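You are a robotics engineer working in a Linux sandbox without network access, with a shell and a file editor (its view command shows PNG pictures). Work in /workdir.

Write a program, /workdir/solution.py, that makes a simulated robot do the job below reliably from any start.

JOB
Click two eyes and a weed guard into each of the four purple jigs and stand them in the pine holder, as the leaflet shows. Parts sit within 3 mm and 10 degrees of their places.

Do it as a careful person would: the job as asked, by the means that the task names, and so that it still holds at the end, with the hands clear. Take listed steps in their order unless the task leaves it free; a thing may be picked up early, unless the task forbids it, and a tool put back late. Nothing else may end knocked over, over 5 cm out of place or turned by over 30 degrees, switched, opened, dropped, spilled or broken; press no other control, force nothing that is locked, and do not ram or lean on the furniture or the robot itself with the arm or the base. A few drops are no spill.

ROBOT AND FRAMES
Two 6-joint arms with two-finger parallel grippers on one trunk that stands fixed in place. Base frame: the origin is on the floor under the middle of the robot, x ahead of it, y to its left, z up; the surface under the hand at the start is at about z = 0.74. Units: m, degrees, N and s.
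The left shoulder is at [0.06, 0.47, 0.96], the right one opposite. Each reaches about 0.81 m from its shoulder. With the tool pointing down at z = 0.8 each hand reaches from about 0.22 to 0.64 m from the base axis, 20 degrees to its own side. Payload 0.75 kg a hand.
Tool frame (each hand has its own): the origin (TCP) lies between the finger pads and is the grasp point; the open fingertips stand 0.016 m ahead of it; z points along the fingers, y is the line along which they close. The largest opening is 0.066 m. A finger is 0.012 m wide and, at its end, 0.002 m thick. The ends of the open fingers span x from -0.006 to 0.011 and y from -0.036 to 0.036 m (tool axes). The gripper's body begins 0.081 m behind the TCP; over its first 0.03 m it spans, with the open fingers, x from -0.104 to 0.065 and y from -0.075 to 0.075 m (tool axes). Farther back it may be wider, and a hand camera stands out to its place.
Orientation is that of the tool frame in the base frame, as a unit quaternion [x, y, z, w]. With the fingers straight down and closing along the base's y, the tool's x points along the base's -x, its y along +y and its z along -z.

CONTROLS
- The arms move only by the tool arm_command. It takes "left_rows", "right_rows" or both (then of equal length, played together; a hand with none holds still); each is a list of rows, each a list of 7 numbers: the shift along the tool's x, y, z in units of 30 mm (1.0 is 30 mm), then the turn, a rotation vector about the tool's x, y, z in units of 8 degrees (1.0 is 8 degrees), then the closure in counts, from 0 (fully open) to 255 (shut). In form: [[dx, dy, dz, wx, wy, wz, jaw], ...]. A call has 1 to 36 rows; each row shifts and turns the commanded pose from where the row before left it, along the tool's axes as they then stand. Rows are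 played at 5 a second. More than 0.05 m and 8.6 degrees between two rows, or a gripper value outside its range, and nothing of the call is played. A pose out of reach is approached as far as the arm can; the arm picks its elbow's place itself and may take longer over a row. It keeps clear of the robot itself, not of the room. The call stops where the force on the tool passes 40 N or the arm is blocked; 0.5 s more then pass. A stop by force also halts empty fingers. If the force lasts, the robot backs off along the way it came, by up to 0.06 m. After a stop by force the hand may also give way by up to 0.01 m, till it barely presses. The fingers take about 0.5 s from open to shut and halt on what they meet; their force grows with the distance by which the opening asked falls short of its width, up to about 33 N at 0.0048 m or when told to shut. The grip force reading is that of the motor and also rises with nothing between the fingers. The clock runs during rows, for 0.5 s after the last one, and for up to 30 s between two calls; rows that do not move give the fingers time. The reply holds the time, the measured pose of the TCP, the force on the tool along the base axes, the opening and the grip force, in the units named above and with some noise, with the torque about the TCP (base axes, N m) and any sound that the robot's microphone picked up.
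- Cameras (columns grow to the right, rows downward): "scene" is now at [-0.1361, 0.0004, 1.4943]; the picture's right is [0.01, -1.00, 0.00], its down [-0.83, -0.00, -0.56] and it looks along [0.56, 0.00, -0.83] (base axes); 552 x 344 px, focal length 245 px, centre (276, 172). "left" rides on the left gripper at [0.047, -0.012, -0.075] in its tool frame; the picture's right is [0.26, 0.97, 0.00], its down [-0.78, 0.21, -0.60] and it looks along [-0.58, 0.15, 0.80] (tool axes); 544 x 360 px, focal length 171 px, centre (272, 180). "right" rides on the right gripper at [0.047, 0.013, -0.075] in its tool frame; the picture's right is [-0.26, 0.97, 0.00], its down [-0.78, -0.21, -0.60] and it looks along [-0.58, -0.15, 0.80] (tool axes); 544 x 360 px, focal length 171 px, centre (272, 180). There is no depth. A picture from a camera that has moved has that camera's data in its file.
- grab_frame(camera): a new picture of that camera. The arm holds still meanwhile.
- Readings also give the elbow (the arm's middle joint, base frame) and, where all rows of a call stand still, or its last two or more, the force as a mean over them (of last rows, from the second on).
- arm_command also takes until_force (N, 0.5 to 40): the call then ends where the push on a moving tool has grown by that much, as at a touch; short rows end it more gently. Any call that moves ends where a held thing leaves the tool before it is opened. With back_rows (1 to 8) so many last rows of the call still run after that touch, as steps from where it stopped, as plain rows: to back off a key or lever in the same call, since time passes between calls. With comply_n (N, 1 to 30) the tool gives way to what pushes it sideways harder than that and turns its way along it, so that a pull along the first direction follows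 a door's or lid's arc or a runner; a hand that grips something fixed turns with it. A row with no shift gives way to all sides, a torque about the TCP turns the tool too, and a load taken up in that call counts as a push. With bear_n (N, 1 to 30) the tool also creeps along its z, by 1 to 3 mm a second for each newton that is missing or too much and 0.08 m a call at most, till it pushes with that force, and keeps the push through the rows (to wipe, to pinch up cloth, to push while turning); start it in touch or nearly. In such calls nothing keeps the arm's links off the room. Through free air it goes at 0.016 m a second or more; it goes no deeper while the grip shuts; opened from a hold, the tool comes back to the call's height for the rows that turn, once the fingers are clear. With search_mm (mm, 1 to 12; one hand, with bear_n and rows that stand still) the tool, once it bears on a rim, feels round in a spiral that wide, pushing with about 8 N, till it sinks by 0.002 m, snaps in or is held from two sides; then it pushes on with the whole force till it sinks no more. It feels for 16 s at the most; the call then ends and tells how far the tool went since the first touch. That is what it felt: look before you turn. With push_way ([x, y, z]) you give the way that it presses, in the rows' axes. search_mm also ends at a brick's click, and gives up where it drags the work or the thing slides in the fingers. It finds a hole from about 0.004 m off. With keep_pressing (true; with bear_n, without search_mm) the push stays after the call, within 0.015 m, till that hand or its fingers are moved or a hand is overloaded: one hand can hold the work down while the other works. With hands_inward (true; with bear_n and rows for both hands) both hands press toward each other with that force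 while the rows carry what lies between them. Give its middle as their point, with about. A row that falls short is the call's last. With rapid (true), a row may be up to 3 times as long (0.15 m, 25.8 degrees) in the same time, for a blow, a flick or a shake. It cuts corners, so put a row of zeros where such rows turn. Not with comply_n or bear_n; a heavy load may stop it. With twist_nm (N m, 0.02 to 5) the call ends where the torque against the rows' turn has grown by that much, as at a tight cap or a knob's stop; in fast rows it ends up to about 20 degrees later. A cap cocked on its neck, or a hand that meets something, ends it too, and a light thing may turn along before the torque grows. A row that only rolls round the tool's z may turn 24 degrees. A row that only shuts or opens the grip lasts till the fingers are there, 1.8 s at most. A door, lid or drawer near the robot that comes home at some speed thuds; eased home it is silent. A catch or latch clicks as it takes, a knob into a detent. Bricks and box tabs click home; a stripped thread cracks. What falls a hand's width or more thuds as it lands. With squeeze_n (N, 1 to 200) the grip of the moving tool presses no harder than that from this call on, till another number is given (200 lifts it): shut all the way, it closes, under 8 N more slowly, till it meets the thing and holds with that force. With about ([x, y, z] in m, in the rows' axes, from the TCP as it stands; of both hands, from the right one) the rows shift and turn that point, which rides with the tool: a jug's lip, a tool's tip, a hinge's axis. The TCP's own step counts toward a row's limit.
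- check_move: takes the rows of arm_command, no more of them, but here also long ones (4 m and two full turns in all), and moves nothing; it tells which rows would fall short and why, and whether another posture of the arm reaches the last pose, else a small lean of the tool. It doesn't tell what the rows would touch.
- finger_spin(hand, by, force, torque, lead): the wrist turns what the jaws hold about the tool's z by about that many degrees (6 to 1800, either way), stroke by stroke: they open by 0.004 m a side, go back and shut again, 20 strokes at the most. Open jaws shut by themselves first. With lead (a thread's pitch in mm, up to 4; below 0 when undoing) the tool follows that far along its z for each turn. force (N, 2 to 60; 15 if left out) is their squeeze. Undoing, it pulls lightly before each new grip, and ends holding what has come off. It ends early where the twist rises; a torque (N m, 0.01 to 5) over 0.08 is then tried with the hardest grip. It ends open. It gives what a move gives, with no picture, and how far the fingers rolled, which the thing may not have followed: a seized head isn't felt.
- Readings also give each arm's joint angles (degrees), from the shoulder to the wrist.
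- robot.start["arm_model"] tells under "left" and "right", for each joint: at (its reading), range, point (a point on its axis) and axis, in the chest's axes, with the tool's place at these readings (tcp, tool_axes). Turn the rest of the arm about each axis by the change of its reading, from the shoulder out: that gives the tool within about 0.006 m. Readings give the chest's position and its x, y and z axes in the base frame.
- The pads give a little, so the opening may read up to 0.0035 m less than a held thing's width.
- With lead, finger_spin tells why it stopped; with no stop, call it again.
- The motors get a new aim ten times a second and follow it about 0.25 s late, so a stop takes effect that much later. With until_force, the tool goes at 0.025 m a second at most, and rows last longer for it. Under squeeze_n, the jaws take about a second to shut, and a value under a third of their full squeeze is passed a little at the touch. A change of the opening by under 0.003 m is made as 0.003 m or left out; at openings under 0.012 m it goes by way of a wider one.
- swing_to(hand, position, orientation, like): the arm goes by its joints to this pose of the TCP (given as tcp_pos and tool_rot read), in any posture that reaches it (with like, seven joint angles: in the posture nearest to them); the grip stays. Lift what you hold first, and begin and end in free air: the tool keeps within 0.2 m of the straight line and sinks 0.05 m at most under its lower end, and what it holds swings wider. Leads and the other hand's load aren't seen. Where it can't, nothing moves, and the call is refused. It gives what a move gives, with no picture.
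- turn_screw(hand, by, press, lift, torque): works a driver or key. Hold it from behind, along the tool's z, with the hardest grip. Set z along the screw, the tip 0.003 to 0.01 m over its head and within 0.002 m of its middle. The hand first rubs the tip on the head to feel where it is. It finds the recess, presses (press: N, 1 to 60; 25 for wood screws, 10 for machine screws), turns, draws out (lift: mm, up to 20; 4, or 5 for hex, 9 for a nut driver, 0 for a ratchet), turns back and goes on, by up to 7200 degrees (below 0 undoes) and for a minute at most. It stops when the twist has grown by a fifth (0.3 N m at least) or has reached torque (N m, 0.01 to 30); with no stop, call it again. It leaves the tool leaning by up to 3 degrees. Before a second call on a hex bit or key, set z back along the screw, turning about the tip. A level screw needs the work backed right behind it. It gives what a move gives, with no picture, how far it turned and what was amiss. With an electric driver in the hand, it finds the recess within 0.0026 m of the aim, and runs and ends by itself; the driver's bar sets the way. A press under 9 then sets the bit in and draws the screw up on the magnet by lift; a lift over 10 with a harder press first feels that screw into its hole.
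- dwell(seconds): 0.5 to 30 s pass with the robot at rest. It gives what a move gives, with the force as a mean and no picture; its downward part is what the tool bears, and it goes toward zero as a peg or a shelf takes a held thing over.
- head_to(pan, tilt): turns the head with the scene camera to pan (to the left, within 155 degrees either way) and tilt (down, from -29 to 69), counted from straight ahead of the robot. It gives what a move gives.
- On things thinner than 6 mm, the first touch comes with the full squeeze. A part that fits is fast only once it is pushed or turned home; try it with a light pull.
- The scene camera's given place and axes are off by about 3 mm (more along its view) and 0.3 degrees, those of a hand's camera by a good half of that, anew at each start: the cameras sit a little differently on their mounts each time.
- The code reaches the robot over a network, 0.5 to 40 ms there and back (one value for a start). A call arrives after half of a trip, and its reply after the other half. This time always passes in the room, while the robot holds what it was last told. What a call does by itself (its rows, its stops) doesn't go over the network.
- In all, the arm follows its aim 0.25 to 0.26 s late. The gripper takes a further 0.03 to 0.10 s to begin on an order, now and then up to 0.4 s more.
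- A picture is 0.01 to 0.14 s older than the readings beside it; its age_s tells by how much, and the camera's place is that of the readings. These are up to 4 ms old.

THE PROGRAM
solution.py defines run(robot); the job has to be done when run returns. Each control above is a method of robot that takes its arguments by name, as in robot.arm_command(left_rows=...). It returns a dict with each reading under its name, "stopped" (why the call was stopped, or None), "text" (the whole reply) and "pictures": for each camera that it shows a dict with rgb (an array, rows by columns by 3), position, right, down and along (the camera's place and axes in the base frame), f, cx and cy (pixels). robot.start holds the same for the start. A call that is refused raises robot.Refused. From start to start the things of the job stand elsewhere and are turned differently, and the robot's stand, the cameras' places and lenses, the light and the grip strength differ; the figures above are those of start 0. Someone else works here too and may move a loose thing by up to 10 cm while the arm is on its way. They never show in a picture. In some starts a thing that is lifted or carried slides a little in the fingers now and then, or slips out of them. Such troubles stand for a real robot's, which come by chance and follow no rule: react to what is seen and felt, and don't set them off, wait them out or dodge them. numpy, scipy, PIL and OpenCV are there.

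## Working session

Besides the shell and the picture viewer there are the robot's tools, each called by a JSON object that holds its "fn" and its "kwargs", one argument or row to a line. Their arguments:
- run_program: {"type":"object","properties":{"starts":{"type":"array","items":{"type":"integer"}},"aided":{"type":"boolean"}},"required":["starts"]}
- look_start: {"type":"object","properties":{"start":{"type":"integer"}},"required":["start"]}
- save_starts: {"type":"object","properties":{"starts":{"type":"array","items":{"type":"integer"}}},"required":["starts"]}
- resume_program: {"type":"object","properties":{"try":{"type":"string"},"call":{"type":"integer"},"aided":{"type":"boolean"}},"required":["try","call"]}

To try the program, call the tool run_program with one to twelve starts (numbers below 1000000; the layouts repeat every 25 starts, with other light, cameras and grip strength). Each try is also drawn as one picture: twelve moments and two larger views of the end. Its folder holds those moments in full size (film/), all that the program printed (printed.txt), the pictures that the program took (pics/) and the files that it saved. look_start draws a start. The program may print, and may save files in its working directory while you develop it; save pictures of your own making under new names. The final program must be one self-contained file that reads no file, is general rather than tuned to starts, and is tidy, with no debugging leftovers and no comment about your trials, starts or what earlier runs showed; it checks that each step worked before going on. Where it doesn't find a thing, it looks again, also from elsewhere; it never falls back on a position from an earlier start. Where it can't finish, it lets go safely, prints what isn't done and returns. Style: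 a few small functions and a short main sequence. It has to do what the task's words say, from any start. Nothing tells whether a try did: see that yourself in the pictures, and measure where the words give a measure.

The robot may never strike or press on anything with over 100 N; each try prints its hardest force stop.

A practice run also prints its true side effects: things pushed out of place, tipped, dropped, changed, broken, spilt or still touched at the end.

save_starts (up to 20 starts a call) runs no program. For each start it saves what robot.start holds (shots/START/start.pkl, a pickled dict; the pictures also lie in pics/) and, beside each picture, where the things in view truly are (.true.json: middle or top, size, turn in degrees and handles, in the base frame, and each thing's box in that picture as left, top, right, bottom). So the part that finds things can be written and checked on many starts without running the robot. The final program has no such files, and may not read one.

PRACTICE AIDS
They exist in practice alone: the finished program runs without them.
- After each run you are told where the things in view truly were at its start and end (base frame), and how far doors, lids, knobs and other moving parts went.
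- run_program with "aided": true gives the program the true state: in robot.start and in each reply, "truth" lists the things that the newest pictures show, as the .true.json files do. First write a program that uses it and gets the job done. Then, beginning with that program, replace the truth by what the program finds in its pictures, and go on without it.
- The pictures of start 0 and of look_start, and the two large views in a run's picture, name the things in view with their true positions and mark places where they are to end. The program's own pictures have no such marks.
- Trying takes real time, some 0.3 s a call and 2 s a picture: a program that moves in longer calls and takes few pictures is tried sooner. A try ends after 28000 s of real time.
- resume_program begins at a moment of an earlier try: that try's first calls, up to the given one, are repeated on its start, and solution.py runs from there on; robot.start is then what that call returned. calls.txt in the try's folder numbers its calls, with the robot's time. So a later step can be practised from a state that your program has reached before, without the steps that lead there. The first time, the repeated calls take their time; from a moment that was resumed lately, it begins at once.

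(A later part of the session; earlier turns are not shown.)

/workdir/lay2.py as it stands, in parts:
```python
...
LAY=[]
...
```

```bash
cd /workdir && cat jm.py ex.py build.py sh.py
```

```text
from trk import *
NAMES='a b c x0 z0 egg zb zs rc xc rk xt rt hw rb xp xr zr rr rs'.split()
X0=np.array([18.3,13,12.5,.6,-1,.4,-11.2,-2.9,3.3,27.5,3.8,36.5,1.5,9.5,13.9,57,-12.5,11.3,3.1,1.9])
def disc(c,r,ax,n=24):
    R=frame(ax,np.array([.3,.5,.8])); return lathe([(r,0)],n)@R.T+np.array(c)*MM
def jig_shape(x,side):
    a,b,c,x0,z0,egg,zb,zs,rc,xc,rk,xt,rt,hw,rb,xp,xr,zr,rr,rs=x[:20]; xb=103.2+x0-a
    t=np.linspace(0,2*np.pi,60,endpoint=False)[:,None]; y=np.linspace(-hw,hw,13)[None]; s=np.sqrt(1-(y/b)**2); cx=s*np.cos(t)
    head=np.stack([x0+a*cx,y+0*t,np.maximum(z0+c*s*np.sin(t)*(1+egg*.1*cx),zb)],-1).reshape(-1,3)*MM
    along=lambda prof:lathe(prof,16)[:,[2,0,1]]+[0,0,zs*MM]
    u=np.linspace(0,np.pi,20)
    hook=np.vstack([np.c_[np.linspace(xt+2,xb-rb,14)[:-1],np.zeros(13),np.full(13,zs)],np.c_[xb-rb+rb*np.sin(u),0*u,zs+rb-rb*np.cos(u)],np.c_[np.linspace(xb-rb,xp+7,4)[1:],np.zeros(3),np.full(3,zs+2*rb)]])*MM
    return [('head',head,'purple',['neck']),('neck',along([(rc,14),(rc,xc)]),'purple',['head','cone']),('cone',along([(rk,xc),(rt,xt)]),'purple',['neck','head']),
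      ('hook',hook,'wire',['head','cone']),('socket',disc([0,hw*side,0],rs,[0,1,0]),'hole',[]),('ring',disc([xr,0,zr],rr,[0,1,0],14),'wire',['head'])]
def side_of(v,T): return np.sign((inv(T)@v.mount)[1,3])
def quality(S): return np.mean((np.abs(cat(S,'o'))<.8)&(cat(S,'b')>8))
def blobs(v):
    t=v.tint['purple']; n,lab,st,c=cv2.connectedComponentsWithStats((t>25).astype(np.uint8))
    return [(c[i],st[i,4]) for i in range(1,n) if st[i,4]>60]
def snap_to(v,T,uv,P=(.003,0,0)):
    p=app(T,P); C=v.mount; r=C[:3,:3]@np.r_[(uv-[v.pic['cx'],v.pic['cy']])/v.pic['f'],1]
    return step(T,np.r_[C[:3,3]+unit(r)*norm(p-C[:3,3])-p,0,0,0])
from jm import *
XJ=np.array([18.07,12.71,12.28,.69,-.84,.9,-10.98,-2.91,3.32,27.45,3.59,35.71,1.73,9.4,13.95,57,-12.39,10.97,2.82,2.07])
JIGS={k:jig_shape(XJ,k) for k in (-1,1)}
EYES=[(x,y) for x in (-27.5,27.5) for y in (-60,-20,20,60)]
GUARDS=[(97.5,-66+44*k) for k in range(4)]
EYE=lathe([(6.25,0),(6.4,3.1),(3.03,4.86)]); PUPIL=lathe([(3.03,4.86),(1.8,5.3)]); GUARD=lathe([(2.23,0),(3.0,47.2)],12)
def board_shape(eyes=range(8),guards=range(4)):
    parts=[('board',box(-72.5,147.5,-99.7,99.7,-24,-12.4),'wood',[f'g{k}' for k in guards])]
    for k in eyes: o=np.r_[EYES[k],0]*MM; parts+=[(f'e{k}',EYE+o,'gold',[]),(f'p{k}',PUPIL+o,'hole',[])]
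    for k in guards: parts.append((f'g{k}',GUARD+np.r_[GUARDS[k],0]*MM,'dark',[]))
    return parts
EYE_PARTS=[('e',EYE,'gold',[]),('p',PUPIL,'hole',[])]
LOG=[]
def setup(robot,start):
    global L,R
    L,R=Arm(robot,'left'),Arm(robot,'right')
    for a in (L,R): a.mount=MOUNTS[a.hand]
    return L,R
def see(a,tag):
    g=a.robot.grab_frame(camera=a.hand); r=max((L.r,R.r),key=lambda r:r['time']); v=View(g['pictures'][a.hand],a.mount,r[a.hand+'_width'])
    LOG.append(dict(tag=tag,hand=a.hand,pic=v.pic,width=v.width,L=rpose(r,'left'),R=rpose(r,'right'),qL=rq(r,'left'),qR=rq(r,'right'),truth=g.get('truth'))); pickle.dump(LOG,open('log.pkl','wb')); return v
def fmt(T): return '%s %s'%((T[:3,3]*1e3).round(1),deg(logr(T[:3,:3])).round(1))
def find_jig(v,T,coarse=True,sd=(.01,.08)):
    if not coarse: T,C,S=track(v,JIGS[side_of(v,T)],T,sd,(5,4,3,2,2)); LOG[-1]['T']=T; return T,quality(S)
    u=v.pixels(app(T,[[.003,0,0]]))[0]; b=min(blobs(v),key=lambda b:norm(b[0]-u)); T=snap_to(v,T,b[0]); best=[]
    for k in (.87,1,1.15):
        for a in (-8,0,8):
            c=v.mount[:3,3]; d=T[:3,3]-c; U=step(T,np.r_[(k-1)*d,rad(a)*unit(d)])
            U,C,S=track(v,JIGS[side_of(v,T)],U,sd,(8,8,6,4,3,2,2)); best.append((quality(S),U))
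    q,T=max(best,key=lambda b:b[0]); LOG[-1]['T']=T; return T,q
def find_board(v,T,parts,coarse=True):
    if coarse: T,C,S=track(v,[p for p in parts if p[0]=='board' or p[0][0]=='g'][:1]+[(n,c,None,h) for n,c,t,h in parts[1:]],T,(.02,.1),(25,20,12,8))
    T,C,S=track(v,parts,T,(.01,.08),(6,4,3,2,2)); LOG[-1]['T']=T; return T,quality(S)
def servo(a,find,world,goals,tol=1e-3,tag='servo',coarse=True):
    for n,G in enumerate(goals):
        for i in range(5 if n==len(goals)-1 else 1):
            a.go(world@inv(G),tol,2)
            T,q=find(see(a,tag),inv(a.T)@world,coarse); coarse=False; world=a.T@T; e=gap(G,T)
            print(tag,n,'q%.2f'%q,(e[:3]*1e3).round(1),deg(e[3:]).round(1))
            if norm(e[:3])<tol: break
    return world,T
JL=pose([.0022,0,.0095],np.array([[-1,0,0],[0,0,1],[0,1,0]]).T)
def back(G,d): return pose([0,0,d])@G
def at(xy,z=0): return pose(np.r_[xy,z]*MM)
EG=pose([.0037,0,.0158],DOWN)
GR=pose([.0037,0,.0158+.0094],np.array([[-1,0,0],[0,0,-1],[0,-1,0]]).T)
def find_eye(v,T,sd=(.002,.1)):
    T,C,S=track(v,EYE_PARTS,T,sd,(4,3,2,2)); LOG[-1]['E']=T; return T,quality(S)
def note(r): 
    t=r['text']; return (r['stopped'],[x for x in t.split('\n') if not x.startswith(('left_','right_','chest','time','head'))])
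def find_jig2(v,T,E,sd=(.003,.03)):
    parts=[(n,c,t,h+['eye']) for n,c,t,h in JIGS[side_of(v,T)]]+[('eye',app(inv(T)@E,EYE),None,[])]
    T,C,S=track(v,parts,T,sd,(6,5,4,3,2,2)); LOG[-1]['T']=T; return T,quality(S)
def sounds(r): return [x for x in r['text'].split('\n') if not x.startswith(('left','right','chest','time','head'))]
import sys,re
s=''
for f in ('arm.py','vis.py','trk.py','jm.py','ex.py'):
    s+=re.sub(r'^from (arm|vis|trk|jm|ex) import \*\n','',open(f).read(),flags=re.M)
from trk import *
st=int(sys.argv[1]); s+='MOUNTS=%r\n'%{h:mount0(st,h)[0].tolist() for h in ('left','right')}+'MOUNTS={h:np.array(m) for h,m in MOUNTS.items()}\n'
open('solution.py','w').write(s+sys.stdin.read())
from ex import *
import glob,sys
def load(run=None):
    d=sorted(glob.glob('runs/%s*'%(run or '')))[-1]; st=int(d.split('start')[1]); M={h:mount0(st%25,h)[0] for h in ('left','right')}
    l=pickle.load(open(d+'/log.pkl','rb'))
    for e in l: e['v']=View(e['pic'],M[e['hand']],e['width'])
    return l
def around(e,w=120,h=160,P=None):
    c=e['v'].pixels(np.array([[0,0,.03]]) if 'T' not in e else app(e['T'],[P or [.02,0,0]]))[0]; x0=int(np.clip(c[0]-w/2,0,544-w)); y0=int(np.clip(c[1]-h/2,0,360-h)); return x0,y0,x0+w,y0+h
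def jov(e,scale=3,**k): return overlay(e['v'],sense(e['v'],JIGS[side_of(e['v'],e['T'])],e['T'],2),around(e,**k),scale)
```

```bash
cd /workdir && cat exp2.py exp3.py exp4.py s1.py lay2.py h1.py; ls runs; ls shots/0 shots/0/pics; cat shots/0/pics/*scene.true.json | head -c 5000
```

```text
def run(robot):
    L,R=setup(robot,0); hold(L)
    B=pose([0.465,-0.286,0.764],rv([0,0,rad(12)])); parts=board_shape()
    G=EG@inv(at(EYES[0]))
    R.fly(B@inv(back(G,.08))); R.grip(.024)
    B,T=servo(R,lambda v,T,c:find_board(v,T,parts,c),B,[back(G,d) for d in (.04,.012,0.0005)],tol=.7e-3,tag='eye')
    E=T@at(EYES[0]); print('eye',fmt(inv(EG)@E),fmt(inv(EG)@find_eye(see(R,'eye'),E)[0]))
    print(R.grip(0),R.r['right_grip_force'],note(R.r))
    v=see(R,'eye'); T,q=find_board(v,T,parts,False); print('shut',fmt(inv(EG)@T@at(EYES[0])),fmt(inv(EG)@find_eye(v,E)[0]))
    R.move(R.T@pose([0,0,-.012]),speed=.004); print(R.r['right_width'],note(R.r))
    E,q=find_eye(see(R,'eye'),E); print('lift',q,fmt(inv(EG)@E))
    R.move(R.T@pose([0,0,-.12]))
    E,q=find_eye(see(R,'eye'),E); print('lift',q,fmt(inv(EG)@E))
    Jw=L.T@JL@pose([.008,.0145,.003],rv(rad([7.4,3.9,-1])))
    R.fly(Jw@inv(back(GR,.07)))
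    E,q=find_eye(see(R,'eye'),E); print('meet',q,fmt(inv(EG)@E))
    G=E@inv(EG)@GR; G=pose(G[:3,3],GR[:3,:3])
    Jw,T=servo(R,find_jig,Jw,[back(G,d) for d in (.04,.025,.016,.010)],tol=.7e-3,tag='in')
    see(L,'L'); see(R,'end')
def run(robot):
    L,R=setup(robot,0); hold(L); hold(R); E=E0; T=T0; G=pose((E@inv(EG)@GR)[:3,3],GR[:3,:3])
    def find(v,T,c): return find_jig2(v,T,E)
    Jw,T=servo(R,find,R.T@T,[back(G,.008)],tol=.7e-3,tag='in')
    A=R.T; L0=L.T; data=[]
    for i in range(1,26):
        q=R.ik(A@pose([0,0,.002*i]),R.q); mid,w=R.band(q); d=R.ik(A@pose([0,0,.01]),R.q)-R.ik(A,R.q)
        R.play([q+mid+w*np.sign(d)*(np.abs(d)>1e-3)]*3); r=R.r
        v=see(R,'push'); E,qe=find_eye(v,E); T,qj=find_jig2(v,T,E)
        print(i,'R',(inv(A)@rpose(r,'right'))[:3,3]*1e3,'L',(inv(L0)@rpose(r,'left'))[:3,3]*1e3,'rel',fmt(inv(GR)@T),'eye',fmt(inv(EG)@E),'F',r['right_ft_force'],r['left_ft_force'],sounds(r),r['stopped'] or '')
        data.append((R.c,L.c,{k:x for k,x in r.items() if k!='pictures'})); pickle.dump(data,open('data.pkl','wb'))
        if r['stopped'] or 'click' in r['text']: break
    print(r['text']); see(L,'L'); see(R,'end')
def run(robot):
    L,R=setup(robot,0); hold(L); hold(R); E=E0; T=T0; G0=pose([.0037+.0013,0,.0158+.0094],GR[:3,:3])
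    def find(v,T,c): return find_jig2(v,T,E)
    import io,contextlib
    for off in ((0,1),(0,-1.5),(1.5,0),(-1.5,0),(0,2),(2,0),(0,-2.5),(-2.5,0),(2.2,2.2),(0,3.5),(-3.5,0)):
        G=pose(np.r_[off,0]*MM)@G0
        with contextlib.redirect_stdout(io.StringIO()): Jw,T=servo(R,find,R.T@T,[back(G,.009)],tol=.6e-3,tag='in')
        e0=gap(G0,T)[:3]*1e3; A=R.T; L0=rpose(R.r,'left'); out=[]
        for k in (4,7,10):
            q=R.ik(A@pose([0,0,k*MM]),R.q); mid,w=R.band(q); d=R.ik(A@pose([0,0,.01]),R.q)-R.ik(A,R.q)
            R.play([q+mid+w*np.sign(d)*(np.abs(d)>1e-3)]*3); r=R.r
            Tp=inv(rpose(r,'right'))@rpose(r,'left')@inv(L0)@Jw
            v=see(R,'push'); E,qe=find_eye(v,E0); T,qj=find_jig2(v,Tp,E)
            out.append('%s %s F%.0f'%(gap(G0,Tp)[:3]*1e3,gap(G0,T)[:3]*1e3,-r['right_ft_force'][1]))
        print(off,e0,' | '.join(out),deg(logr((inv(EG)@E)[:3,:3])).round(),sounds(r))
        if 'snap' in r['text']: break
        R.resync(); R.move(R.T@pose([0,0,-.010])); T=inv(R.T)@Jw; T,q=find_jig2(see(R,'back'),T,E)
    see(R,'end')
from sh import *
def topview(pic,z,res=.004):
    x,y=np.meshgrid(np.arange(.95,.15,-res),np.arange(.65,-.65,-res),indexing='ij')
    return sample(pic['rgb'],proj(pic,app(inv(cam_of(pic)),np.stack([x,y,0*x+z],-1))))
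ims=[]
for s in range(25):
    st=pickle.load(open(f'shots/{s}/start.pkl','rb')); im=topview(st['pictures']['scene'],.745).copy(); cv2.putText(im,str(s),(2,14),0,.5,(255,255,0)); 
    for x in (.3,.4,.5,.6,.7,.8): cv2.line(im,(0,int((.95-x)/.004)),(6,int((.95-x)/.004)),(0,255,0))
    ims.append(im)
sheet(ims,5)
import json,glob,numpy as np
np.set_printoptions(linewidth=200,suppress=True,precision=2)
LAY=[]
for s in range(25):
    T=[]
    for f in glob.glob(f'/workdir/shots/{s}/pics/*.true.json'):
        for x in json.load(open(f))['things']:
            if not any(x['name']==y['name'] and x['centre']==y['centre'] for y in T): T.append(x)
    g=lambda n:[x for x in T if n in x['name']]
    h=g('holder')[0]; a=np.radians(h['yaw']); R=np.array([[np.cos(a),-np.sin(a)],[np.sin(a),np.cos(a)]])
    P=np.array([[x,-27.2] for x in (-105,-35,35,105)])*1e-3@R.T+h['centre'][:2]
    d=lambda X,y:np.linalg.norm(np.array(X if len(X) else [[.06,y]])[:,:2]-[.06,y],axis=1)
    J=[np.array(j['centre'][:2])-.034*np.array([np.cos(np.radians(j['yaw'])),np.sin(np.radians(j['yaw']))]) for j in g('musky')]
    LAY.append(dict(holder=h,P=P,jigs=g('musky'),eyes=g('stem'),guards=g('weed'),all=T))
    if __name__=='__main__': print(s,'yaw %4.0f'%h['yaw'],'L',d(P,.47),'R',d(P,-.47),'eye %d %.2f'%(len(g('stem')),d([e['centre'] for e in g('stem')],-.47).max()),'guard %.2f'%d([e['centre'] for e in g('weed')],-.47).max(),'jig %.2f %.2f'%(d(J,.47).min(),d(J,.47).max()),[x['centre'][:2] for x in g('leaf')])
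from sh import *
from scipy.optimize import least_squares
k=pickle.load(open('runs/015_start0/log.pkl','rb')); ML=mount0(0,'left')[0]
V=[View(k[i][1],ML,.066) for i in range(4)]
for s in (0,):
    p=pickle.load(open(f'shots/{s}/start.pkl','rb'))
H=pose([.471,-.002,.765],rv([0,0,rad(-11)]))
def hit(v,T,p,z=0):
    C=inv(T)@v.mount; r=C[:3,:3]@np.r_[(np.array(p)/1.6-[272,180])/171.4,1]; return (C[:3,3]+r*(z-C[2,3])/r[2])*1e3
Ts=[inv(k[i][2])@H for i in range(4)]
for p in ((303,107),(374,121),(374,160),(307,143),(440,162),(318,310),(433,320)): print(hit(V[0],Ts[0],p))
for p in ((1341,586),(1436,619),(1417,691),(1329,667),(1130,1010),(1336,1003)): print(hit(V[3],Ts[3],np.array(p)-[870,576]))
def rrect(x0,x1,y0,y1,z,r=2.):
    return np.array([[x+sx*a,y+sy*b,z] for x,sx in ((x0,1),(x1,-1)) for y,sy in ((y0,1),(y1,-1)) for a,b in ((r,0),(0,r))])*MM
def shape(x,m):
    th,pitch,hw,y0,y1,dep,py,pg,pr,ph,hy=x; c=(inv(Ts[m])@V[m].mount)[:3,3]*1e3; f=c[2]/(c[2]+dep)
    parts=[('block',box(-145,145,-hy,hy,-th,0),'wood',[])]
    for i in range(4):
        xc=(i-1.5)*pitch; lo=np.array([xc-hw,y0]); hi=np.array([xc+hw,y1]); lo=np.maximum(lo,c[:2]+f*(lo-c[:2])); hi=np.minimum(hi,c[:2]+f*(hi-c[:2]))
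        parts.append((f'k{i}',rrect(lo[0],hi[0],lo[1],hi[1],0,1.),'grey',[]))
        for s in (-1,1): parts.append((f'n{i}{s}',lathe([(pr,0),(pr,ph-2),(pr*.5,ph)],12)+np.array([xc+s*pg,py,0])*MM,'hole',[f'n{i}{-s}']))
    return parts
for v in V: v.tint['grey']=-v.tint['wood']
x=np.array([25,70,10,-47,-19,4,17,3,1.5,7,57.5])
for i,v in enumerate(V):
    best=[]
    for dx in (-.012,0,.012):
      for dy in (-.012,0,.012):
        T,C,S=track(v,shape(x,i)[:1]+shape(x,i)[1::3],Ts[i]@pose([dx,dy,0]),(.02,.1),(20,15,10,8,6,4,3)); best.append((quality(S),T))
    q,T=max(best,key=lambda b:b[0]); print(q,fmt(inv(Ts[i])@T)); Ts[i]=T
x,sd,Ts,S=bundle(V,shape,x,Ts,np.array([3,3,3,5,5,2,5,2,1,3,.3]),reaches=(8,8,6,6,5,5,4,4,3,3,2,2))
print(x,sd)
sheet([overlay(v,s,(120,0,424,280),2.6,False,.9) for v,s in zip(V,S)])
def shape2(x,m):
    th,pitch,hw,y0,y1,dep,py,pg,pr,ph,hy=x
    parts=[('block',box(-145,145,-hy,hy,-th,0),'wood',[])]
    for i in range(4):
        xc=(i-1.5)*pitch
        parts.append((f'k{i}',rrect(xc-hw,xc+hw,y0,y1,0,1.5),'hole',[]))
        for s in (-1,1): parts.append((f'n{i}{s}',lathe([(pr,0),(pr,ph-2),(pr*.5,ph)],12)+np.array([xc+s*pg,py,0])*MM,'hole',[f'n{i}{-s}']))
    return parts
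x[2]=11;x[3]=-47.5;x[4]=-10.5
x,sd,Ts,S=bundle(V,shape2,x,Ts,np.array([3,3,3,5,5,2,5,2,1,3,.3]),reaches=(3,3,2,2,2,2,1.5,1.5,1.5,1.5))
print(x,sd)
sheet([overlay(v,s,c,5,False,.9) for v,s,c in zip(V,S,((180,55,330,175),(190,75,340,195),(200,60,350,180),(270,0,420,120)))])
002_start1
004_start0
005_start0
006_start0
007_start0
008_start0
009_start0
009_start10
009_start6
010_start0
011_start0
012_start0
013_start0
014_start0
015_start0
016_start0
017_start0
018_start0
019_start0
020_start0
021_start0
022_start0
shots/0:
pics
start.pkl

shots/0/pics:
000_left.json
000_left.png
000_left.true.json
000_right.json
000_right.png
000_right.true.json
000_scene.json
000_scene.png
000_scene.true.json
{"time_s": 0.0, "things": [{"name": "pine jig holder", "centre": [0.471, -0.002, 0.756], "size": [0.29, 0.115, 0.032], "yaw": -11.0, "tilt": 0, "foot_top_z": [0.74, 0.772], "box": [255, 122, 299, 184]}, {"name": "musky jig", "centre": [0.408, 0.306, 0.764], "size": [0.104, 0.019, 0.038], "yaw": -68.0, "tilt": 90, "foot_top_z": [0.755, 0.774], "box": [182, 154, 209, 168]}, {"name": "musky jig", "centre": [0.45, 0.317, 0.764], "size": [0.104, 0.019, 0.038], "yaw": -73.0, "tilt": 90, "foot_top_z": [0.755, 0.774], "box": [181, 146, 208, 159]}, {"name": "musky jig", "centre": [0.495, 0.339, 0.764], "size": [0.104, 0.019, 0.038], "yaw": -66.0, "tilt": 90, "foot_top_z": [0.755, 0.774], "box": [178, 136, 204, 150]}, {"name": "musky jig", "centre": [0.537, 0.349, 0.764], "size": [0.104, 0.019, 0.038], "yaw": -71.0, "tilt": 90, "foot_top_z": [0.755, 0.774], "box": [178, 129, 204, 141]}, {"name": "stem eye", "centre": [0.425, -0.233, 0.763], "size": [0.013, 0.013, 0.011], "yaw": -78.0, "tilt": 0, "foot_top_z": [0.758, 0.769]}, {"name": "stem eye", "centre": [0.479, -0.221, 0.763], "size": [0.013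, 0.013, 0.011], "yaw": -78.0, "tilt": 0, "foot_top_z": [0.758, 0.769]}, {"name": "stem eye", "centre": [0.434, -0.272, 0.763], "size": [0.013, 0.013, 0.011], "yaw": -78.0, "tilt": 0, "foot_top_z": [0.758, 0.769]}, {"name": "stem eye", "centre": [0.488, -0.26, 0.763], "size": [0.013, 0.013, 0.011], "yaw": -78.0, "tilt": 0, "foot_top_z": [0.758, 0.769]}, {"name": "long weed guard", "centre": [0.556, -0.244, 0.785], "size": [0.007, 0.007, 0.054], "yaw": -78.0, "tilt": 0, "foot_top_z": [0.758, 0.812]}, {"name": "stem eye", "centre": [0.442, -0.311, 0.763], "size": [0.013, 0.013, 0.011], "yaw": -78.0, "tilt": 0, "foot_top_z": [0.758, 0.769]}, {"name": "stem eye", "centre": [0.496, -0.3, 0.763], "size": [0.013, 0.013, 0.011], "yaw": -78.0, "tilt": 0, "foot_top_z": [0.758, 0.769]}, {"name": "long weed guard", "centre": [0.565, -0.287, 0.785], "size": [0.007, 0.007, 0.054], "yaw": -78.0, "tilt": 0, "foot_top_z": [0.758, 0.812]}, {"name": "stem eye", "centre": [0.451, -0.35, 0.763], "size": [0.013, 0.013, 0.011], "yaw": -78.0, "tilt": 0, "foot_top_z": [0.758, 0.769]}, {"name": "stem eye", "centre": [0.505, -0.339, 0.763], "size": [0.013, 0.013, 0.011], "yaw": -78.0, "tilt": 0, "foot_top_z": [0.758, 0.769]}, {"name": "long weed guard", "centre": [0.574, -0.33, 0.785], "size": [0.007, 0.007, 0.054], "yaw": -78.0, "tilt": 0, "foot_top_z": [0.758, 0.812]}]}
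```

View /workdir/start0/pics/000_scene.png

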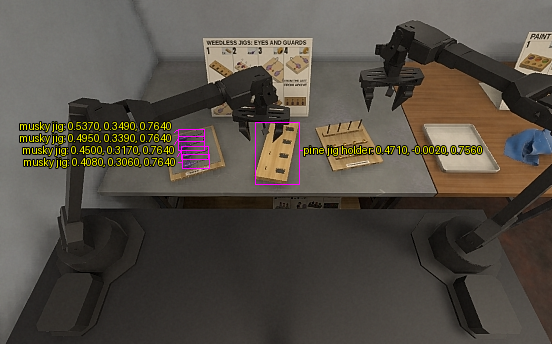

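```bash
cd /workdir && ls pics; for d in runs/*; do echo $d $(ls $d) "|" $(ls $d/pics 2>/dev/null | grep png | wc -l); done; cat runs/002_start1/calls.txt | head -30; cat runs/004_start0/calls.txt | cut -c1-200 | head -30
```

```text
a.png
b.png
sc.png
runs/002_start1 pics | 3
runs/004_start0 calls.txt film film.png pics printed.txt solution.py | 17
runs/005_start0 calls.txt film film.png pics printed.txt solution.py | 3
runs/006_start0 calls.txt film film.png log.pkl pics printed.txt solution.py | 3
runs/007_start0 calls.txt film film.png log.pkl pics printed.txt solution.py | 3
runs/008_start0 calls.txt film film.png log.pkl pics printed.txt solution.py | 3
runs/009_start0 calls.txt film film.png log.pkl pics printed.txt solution.py | 3
runs/009_start10 calls.txt film film.png log.pkl pics printed.txt solution.py | 3
runs/009_start6 calls.txt film film.png log.pkl pics printed.txt solution.py | 3
runs/010_start0 calls.txt film film.png log.pkl pics printed.txt solution.py | 23
runs/011_start0 calls.txt film film.png log.pkl pics printed.txt solution.py | 3
runs/012_start0 calls.txt film film.png log.pkl pics printed.txt solution.py | 237
runs/013_start0 calls.txt film film.png log.pkl pics printed.txt solution.py | 3
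runs/014_start0 calls.txt film film.png pics printed.txt solution.py | 6
runs/015_start0 calls.txt film film.png log.pkl pics printed.txt solution.py | 11
runs/016_start0 calls.txt film film.png log.pkl pics printed.txt solution.py | 9
runs/017_start0 calls.txt film film.png log.pkl pics printed.txt solution.py | 14
runs/018_start0 calls.txt film film.png pics printed.txt solution.py | 4
runs/019_start0 calls.txt film film.png log.pkl pics printed.txt solution.py | 21
runs/020_start0 calls.txt film film.png log.pkl pics printed.txt solution.py | 22
runs/021_start0 calls.txt data.pkl film film.png log.pkl pics printed.txt solution.py | 29
runs/022_start0 calls.txt film film.png log.pkl pics printed.txt solution.py | 98
1 1.2 s swing_to
2 3.2 s swing_to
3 3.2 s grab_frame
4 4.4 s swing_to
5 4.4 s grab_frame
6 6.2 s swing_to
7 6.2 s grab_frame
8 7.6 s swing_to
9 7.6 s grab_frame
10 9.0 s swing_to
11 9.0 s grab_frame
12 10.2 s swing_to
13 10.3 s grab_frame
14 12.9 s swing_to
15 12.9 s grab_frame
16 14.8 s swing_to
17 14.8 s grab_frame
18 15.8 s swing_to
19 15.8 s grab_frame
20 17.5 s swing_to
21 17.5 s grab_frame
22 19.0 s swing_to
23 20.4 s swing_to
24 20.4 s grab_frame
25 21.4 s swing_to
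26 21.4 s grab_frame
27 22.5 s swing_to
28 22.5 s grab_frame
29 23.9 s swing_to
30 24.0 s grab_framecat: runs/002_start1/calls.txt: No such file or directory
```

```bash
cd /workdir && python -c "
import cv2,glob,numpy as np
fs=sorted(glob.glob('runs/004_start0/pics/*.png')); print(fs)
ims=[cv2.resize(cv2.imread(f),(408,270)) for f in fs[1:]]
cv2.imwrite('pics/a.png',np.vstack([np.hstack(ims[i:i+4]) for i in range(0,16,4)]))
"
```

```text
['runs/004_start0/pics/000_left.png', 'runs/004_start0/pics/000_right.png', 'runs/004_start0/pics/000_scene.png', 'runs/004_start0/pics/003_left.png', 'runs/004_start0/pics/005_left.png', 'runs/004_start0/pics/008_left.png', 'runs/004_start0/pics/012_left.png', 'runs/004_start0/pics/014_left.png', 'runs/004_start0/pics/016_left.png', 'runs/004_start0/pics/019_left.png', 'runs/004_start0/pics/023_left.png', 'runs/004_start0/pics/025_left.png', 'runs/004_start0/pics/027_left.png', 'runs/004_start0/pics/031_right.png', 'runs/004_start0/pics/033_right.png', 'runs/004_start0/pics/035_right.png', 'runs/004_start0/pics/037_scene.png']
```

View /workdir/pics/a.png

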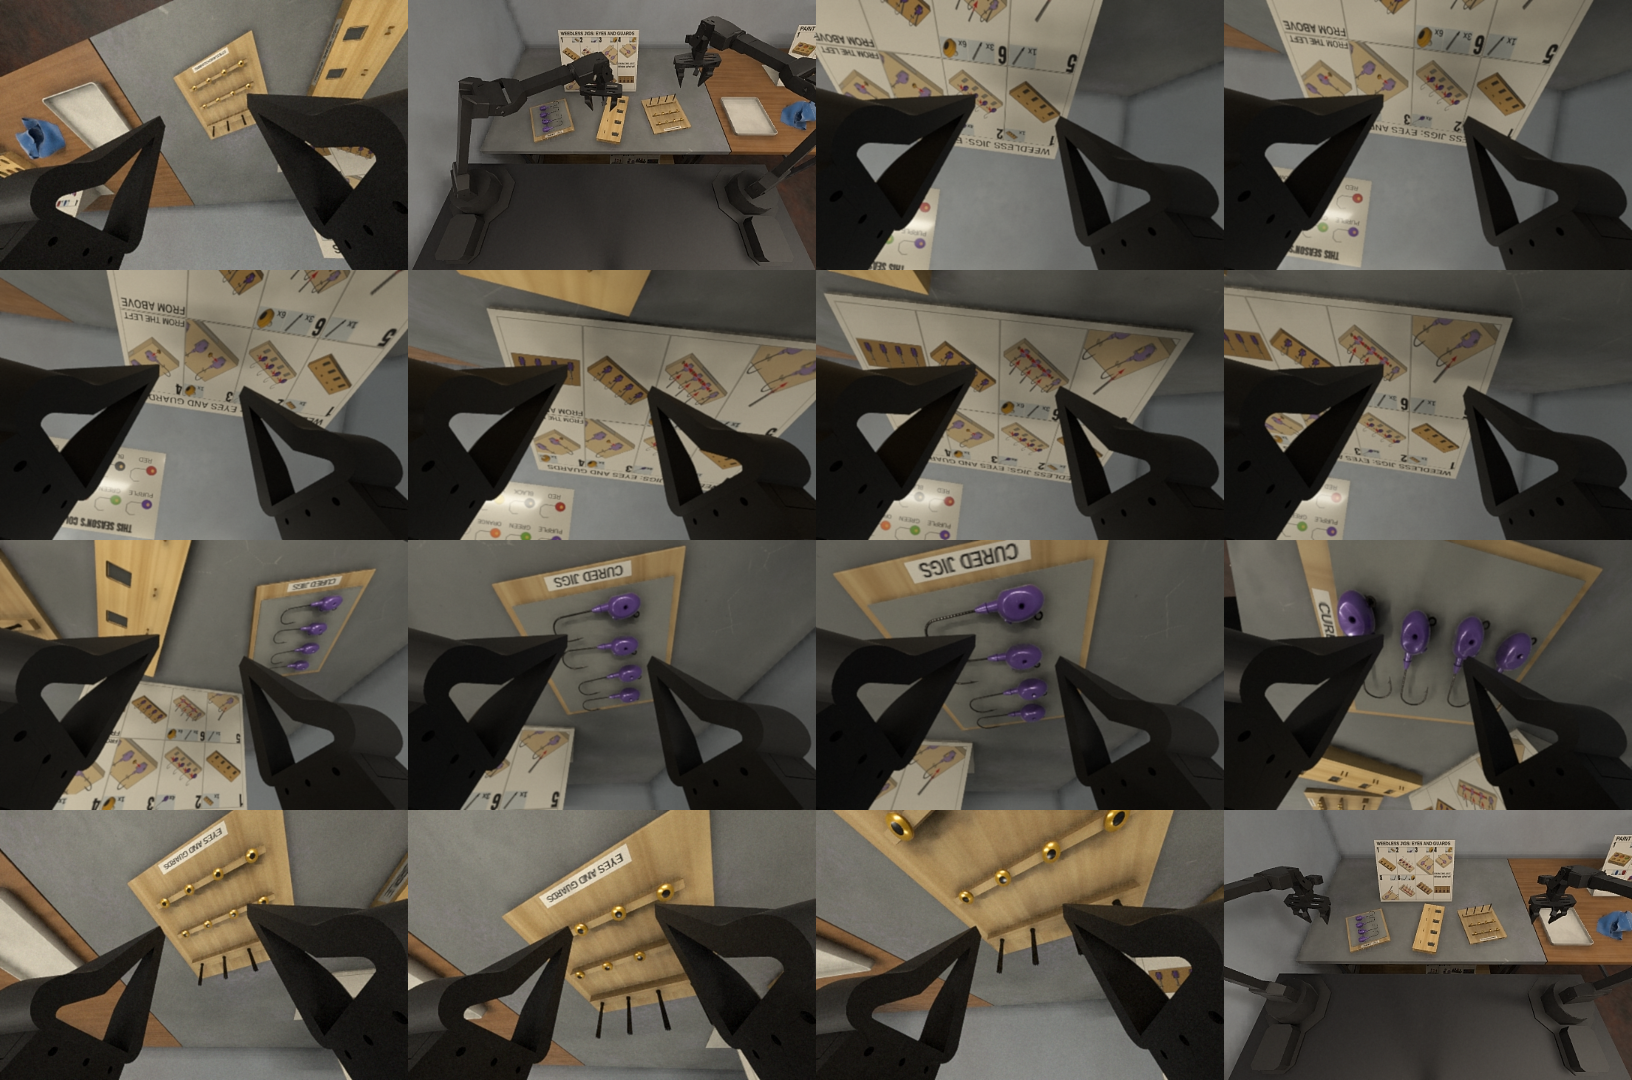

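```bash
cd /workdir && python -c "
import cv2,glob,numpy as np
def f(n,c):
    im=cv2.imread('runs/004_start0/pics/%s_left.png'%n)[c[1]:c[3],c[0]:c[2]][::-1,::-1]
    return cv2.resize((255*(im/255.)**.7).astype(np.uint8),None,fx=2.4,fy=2.4,interpolation=cv2.INTER_CUBIC)
cv2.imwrite('pics/a.png',np.vstack([np.hstack([f('003',(20,0,400,220)),f('008',(100,0,480,220))]),np.hstack([f('012',(130,50,510,270)),f('014',(60,40,440,260))])]))
"
```

```text
(no output)
```

View /workdir/pics/a.png

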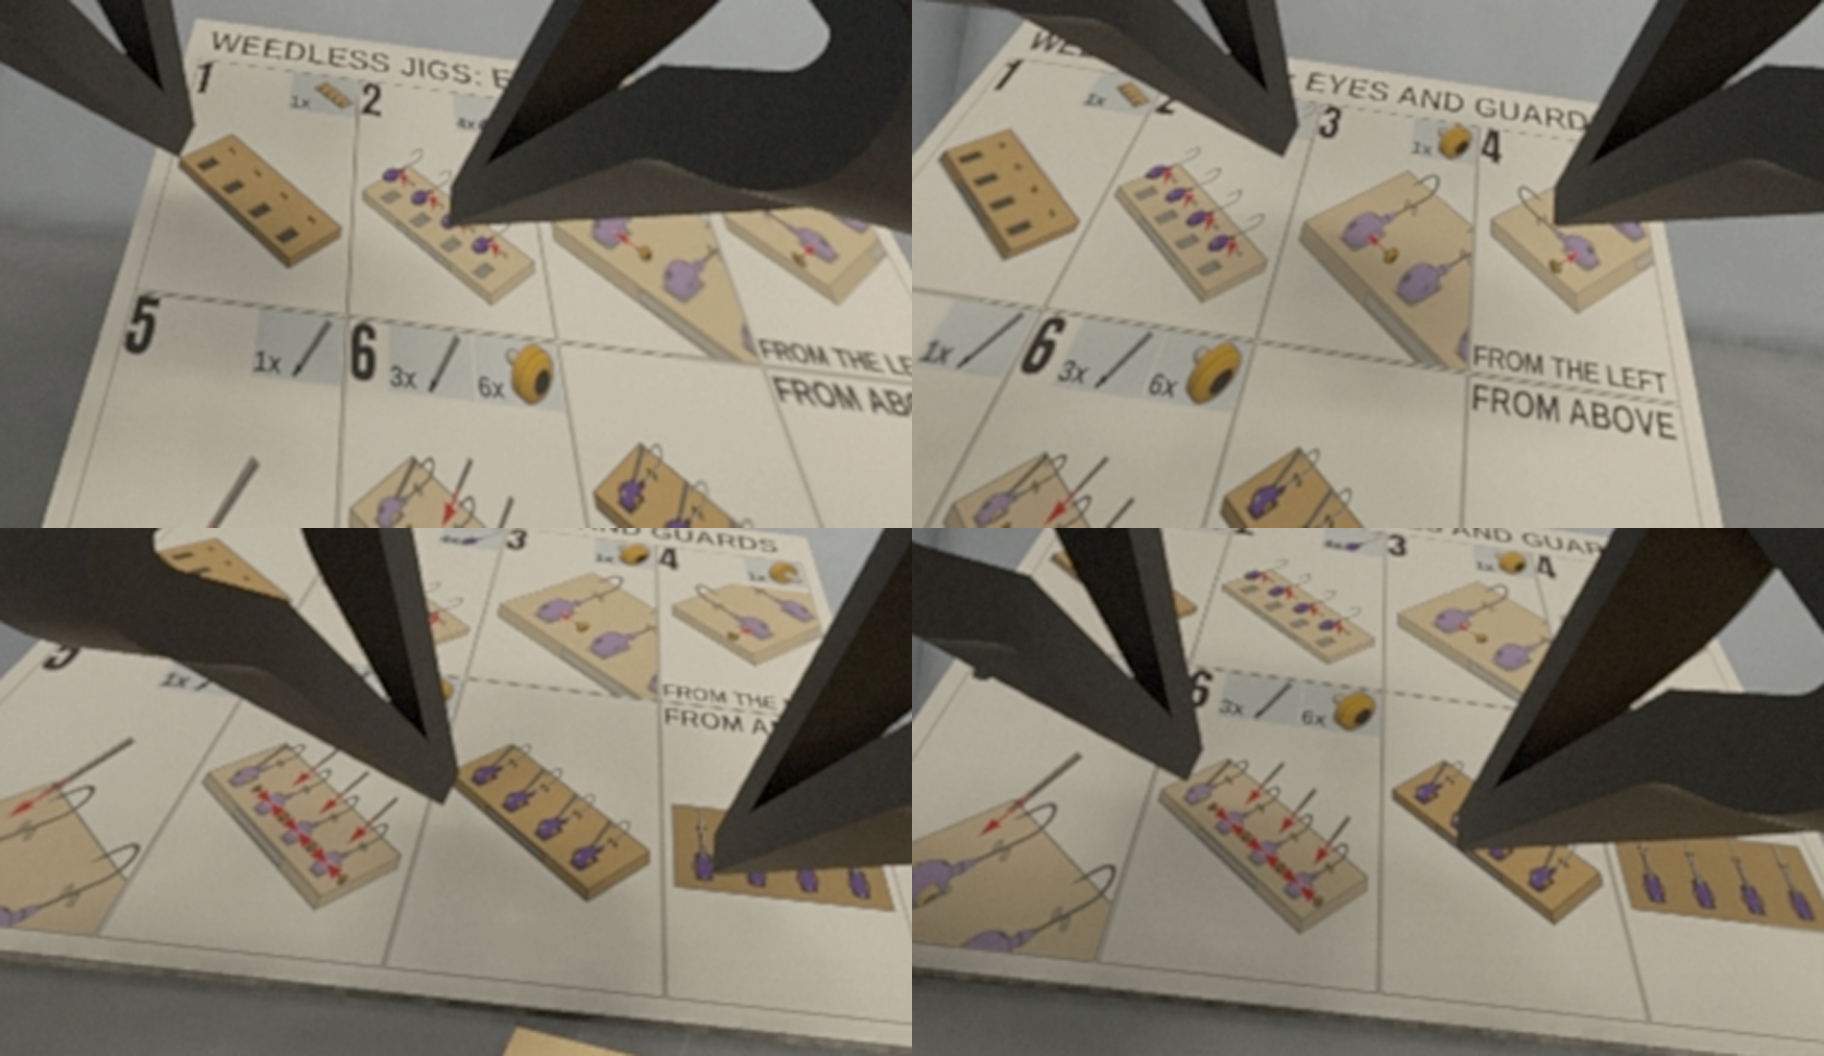

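```bash
cd /workdir && python lay2.py; python -c "
from lay2 import *
for s,l in enumerate(LAY): print(s,l['holder']['centre'],l['P'][[0,3]].round(2).tolist(),'jig yaw',[j['yaw'] for j in l['jigs']],l['jigs'][0]['centre'][:2],'eye yaw',l['eyes'][0]['yaw'])
print({x['name'] for l in LAY for x in l['all']})
"
```

```text
0 yaw  -11 L [0.57 0.62 0.67 0.73] R [0.55 0.58 0.62 0.66] eye 8 0.49 guard 0.55 jig 0.36 0.47 []
1 yaw -119 L [0.57 0.58 0.6  0.63] R [0.75 0.68 0.61 0.54] eye 8 0.45 guard 0.51 jig 0.35 0.48 []
2 yaw -179 L [0.56 0.5  0.45 0.4 ] R [0.8  0.76 0.73 0.7 ] eye 8 0.50 guard 0.55 jig 0.29 0.39 []
3 yaw   42 L [0.64 0.63 0.63 0.64] R [0.55 0.62 0.69 0.76] eye 7 0.46 guard 0.54 jig 0.36 0.49 []
4 yaw   51 L [0.58 0.57 0.57 0.57] R [0.59 0.66 0.73 0.8 ] eye 8 0.54 guard 0.59 jig 0.37 0.50 []
5 yaw -169 L [0.71 0.66 0.61 0.56] R [0.86 0.8  0.75 0.69] eye 0 0.00 guard 0.00 jig 0.47 0.59 []
6 yaw   77 L [0.77 0.73 0.71 0.68] R [0.69 0.74 0.8  0.86] eye 8 0.52 guard 0.59 jig 0.43 0.56 []
7 yaw -167 L [0.71 0.67 0.63 0.6 ] R [0.75 0.69 0.63 0.58] eye 8 0.51 guard 0.58 jig 0.40 0.54 []
8 yaw   78 L [0.67 0.64 0.61 0.59] R [0.67 0.73 0.8  0.86] eye 8 0.51 guard 0.57 jig 0.32 0.46 []
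9 yaw   12 L [0.58 0.61 0.65 0.7 ] R [0.61 0.66 0.72 0.78] eye 8 0.55 guard 0.61 jig 0.42 0.56 []
10 yaw  126 L [0.76 0.69 0.62 0.56] R [0.69 0.69 0.7  0.72] eye 8 0.50 guard 0.57 jig 0.45 0.59 []
11 yaw   81 L [0.74 0.7  0.67 0.64] R [0.67 0.72 0.78 0.84] eye 4 0.48 guard 0.58 jig 0.42 0.55 []
12 yaw   34 L [0.6  0.61 0.62 0.64] R [0.55 0.62 0.69 0.75] eye 8 0.45 guard 0.52 jig 0.37 0.50 []
13 yaw  150 L [0.74 0.67 0.6  0.53] R [0.73 0.71 0.69 0.68] eye 4 0.45 guard 0.56 jig 0.42 0.55 []
14 yaw  -83 L [0.54 0.59 0.64 0.7 ] R [0.78 0.73 0.68 0.64] eye 7 0.50 guard 0.57 jig 0.40 0.54 []
15 yaw  -99 L [0.61 0.64 0.68 0.72] R [0.79 0.74 0.68 0.62] eye 6 0.49 guard 0.57 jig 0.43 0.57 []
16 yaw  -58 L [0.41 0.48 0.55 0.62] R [0.66 0.62 0.59 0.56] eye 8 0.42 guard 0.48 jig 0.27 0.40 []
17 yaw  163 L [0.72 0.66 0.6  0.55] R [0.68 0.65 0.62 0.59] eye 8 0.45 guard 0.52 jig 0.37 0.50 []
18 yaw -159 L [0.67 0.63 0.6  0.58] R [0.79 0.72 0.66 0.6 ] eye 4 0.51 guard 0.59 jig 0.43 0.57 []
19 yaw   23 L [0.52 0.53 0.56 0.59] R [0.58 0.64 0.7  0.76] eye 8 0.50 guard 0.54 jig 0.28 0.42 []
20 yaw  171 L [0.64 0.57 0.51 0.45] R [0.82 0.78 0.75 0.73] eye 7 0.51 guard 0.57 jig 0.33 0.46 []
21 yaw  -23 L [0.54 0.61 0.67 0.74] R [0.65 0.67 0.69 0.72] eye 8 0.58 guard 0.64 jig 0.44 0.58 []
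22 yaw  -18 L [0.57 0.63 0.69 0.75] R [0.62 0.65 0.68 0.71] eye 7 0.53 guard 0.60 jig 0.46 0.59 []
23 yaw   76 L [0.7  0.66 0.62 0.6 ] R [0.6  0.66 0.72 0.78] eye 4 0.48 guard 0.60 jig 0.43 0.57 []
24 yaw -151 L [0.65 0.62 0.59 0.58] R [0.81 0.75 0.68 0.62] eye 3 0.45 guard 0.59 jig 0.38 0.51 []
0 [0.471, -0.002, 0.756] [[0.36, -0.01], [0.57, -0.05]] jig yaw [-68.0, -73.0, -66.0, -71.0] [0.408, 0.306] eye yaw -78.0
1 [0.487, 0.022, 0.756] [[0.51, 0.13], [0.41, -0.06]] jig yaw [-91.0, -96.0, -89.0, -94.0] [0.39, 0.328] eye yaw -91.0
2 [0.433, 0.147, 0.756] [[0.54, 0.18], [0.33, 0.17]] jig yaw [-52.0, -57.0, -50.0, -55.0] [0.361, 0.357] eye yaw -95.0
3 [0.477, 0.034, 0.756] [[0.42, -0.06], [0.57, 0.08]] jig yaw [-80.0, -85.0, -78.0, -83.0] [0.412, 0.337] eye yaw -111.0
4 [0.457, 0.102, 0.756] [[0.41, 0.0], [0.54, 0.17]] jig yaw [-102.0, -107.0, -100.0, -105.0] [0.422, 0.431] eye yaw -95.0Traceback (most recent call last):
  File "<string>", line 3, in <module>
    for s,l in enumerate(LAY): print(s,l['holder']['centre'],l['P'][[0,3]].round(2).tolist(),'jig yaw',[j['yaw'] for j in l['jigs']],l['jigs'][0]['centre'][:2],'eye yaw',l['eyes'][0]['yaw'])
                                                                                                                                                                          ~~~~~~~~~^^^
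IndexError: list index out of range
```

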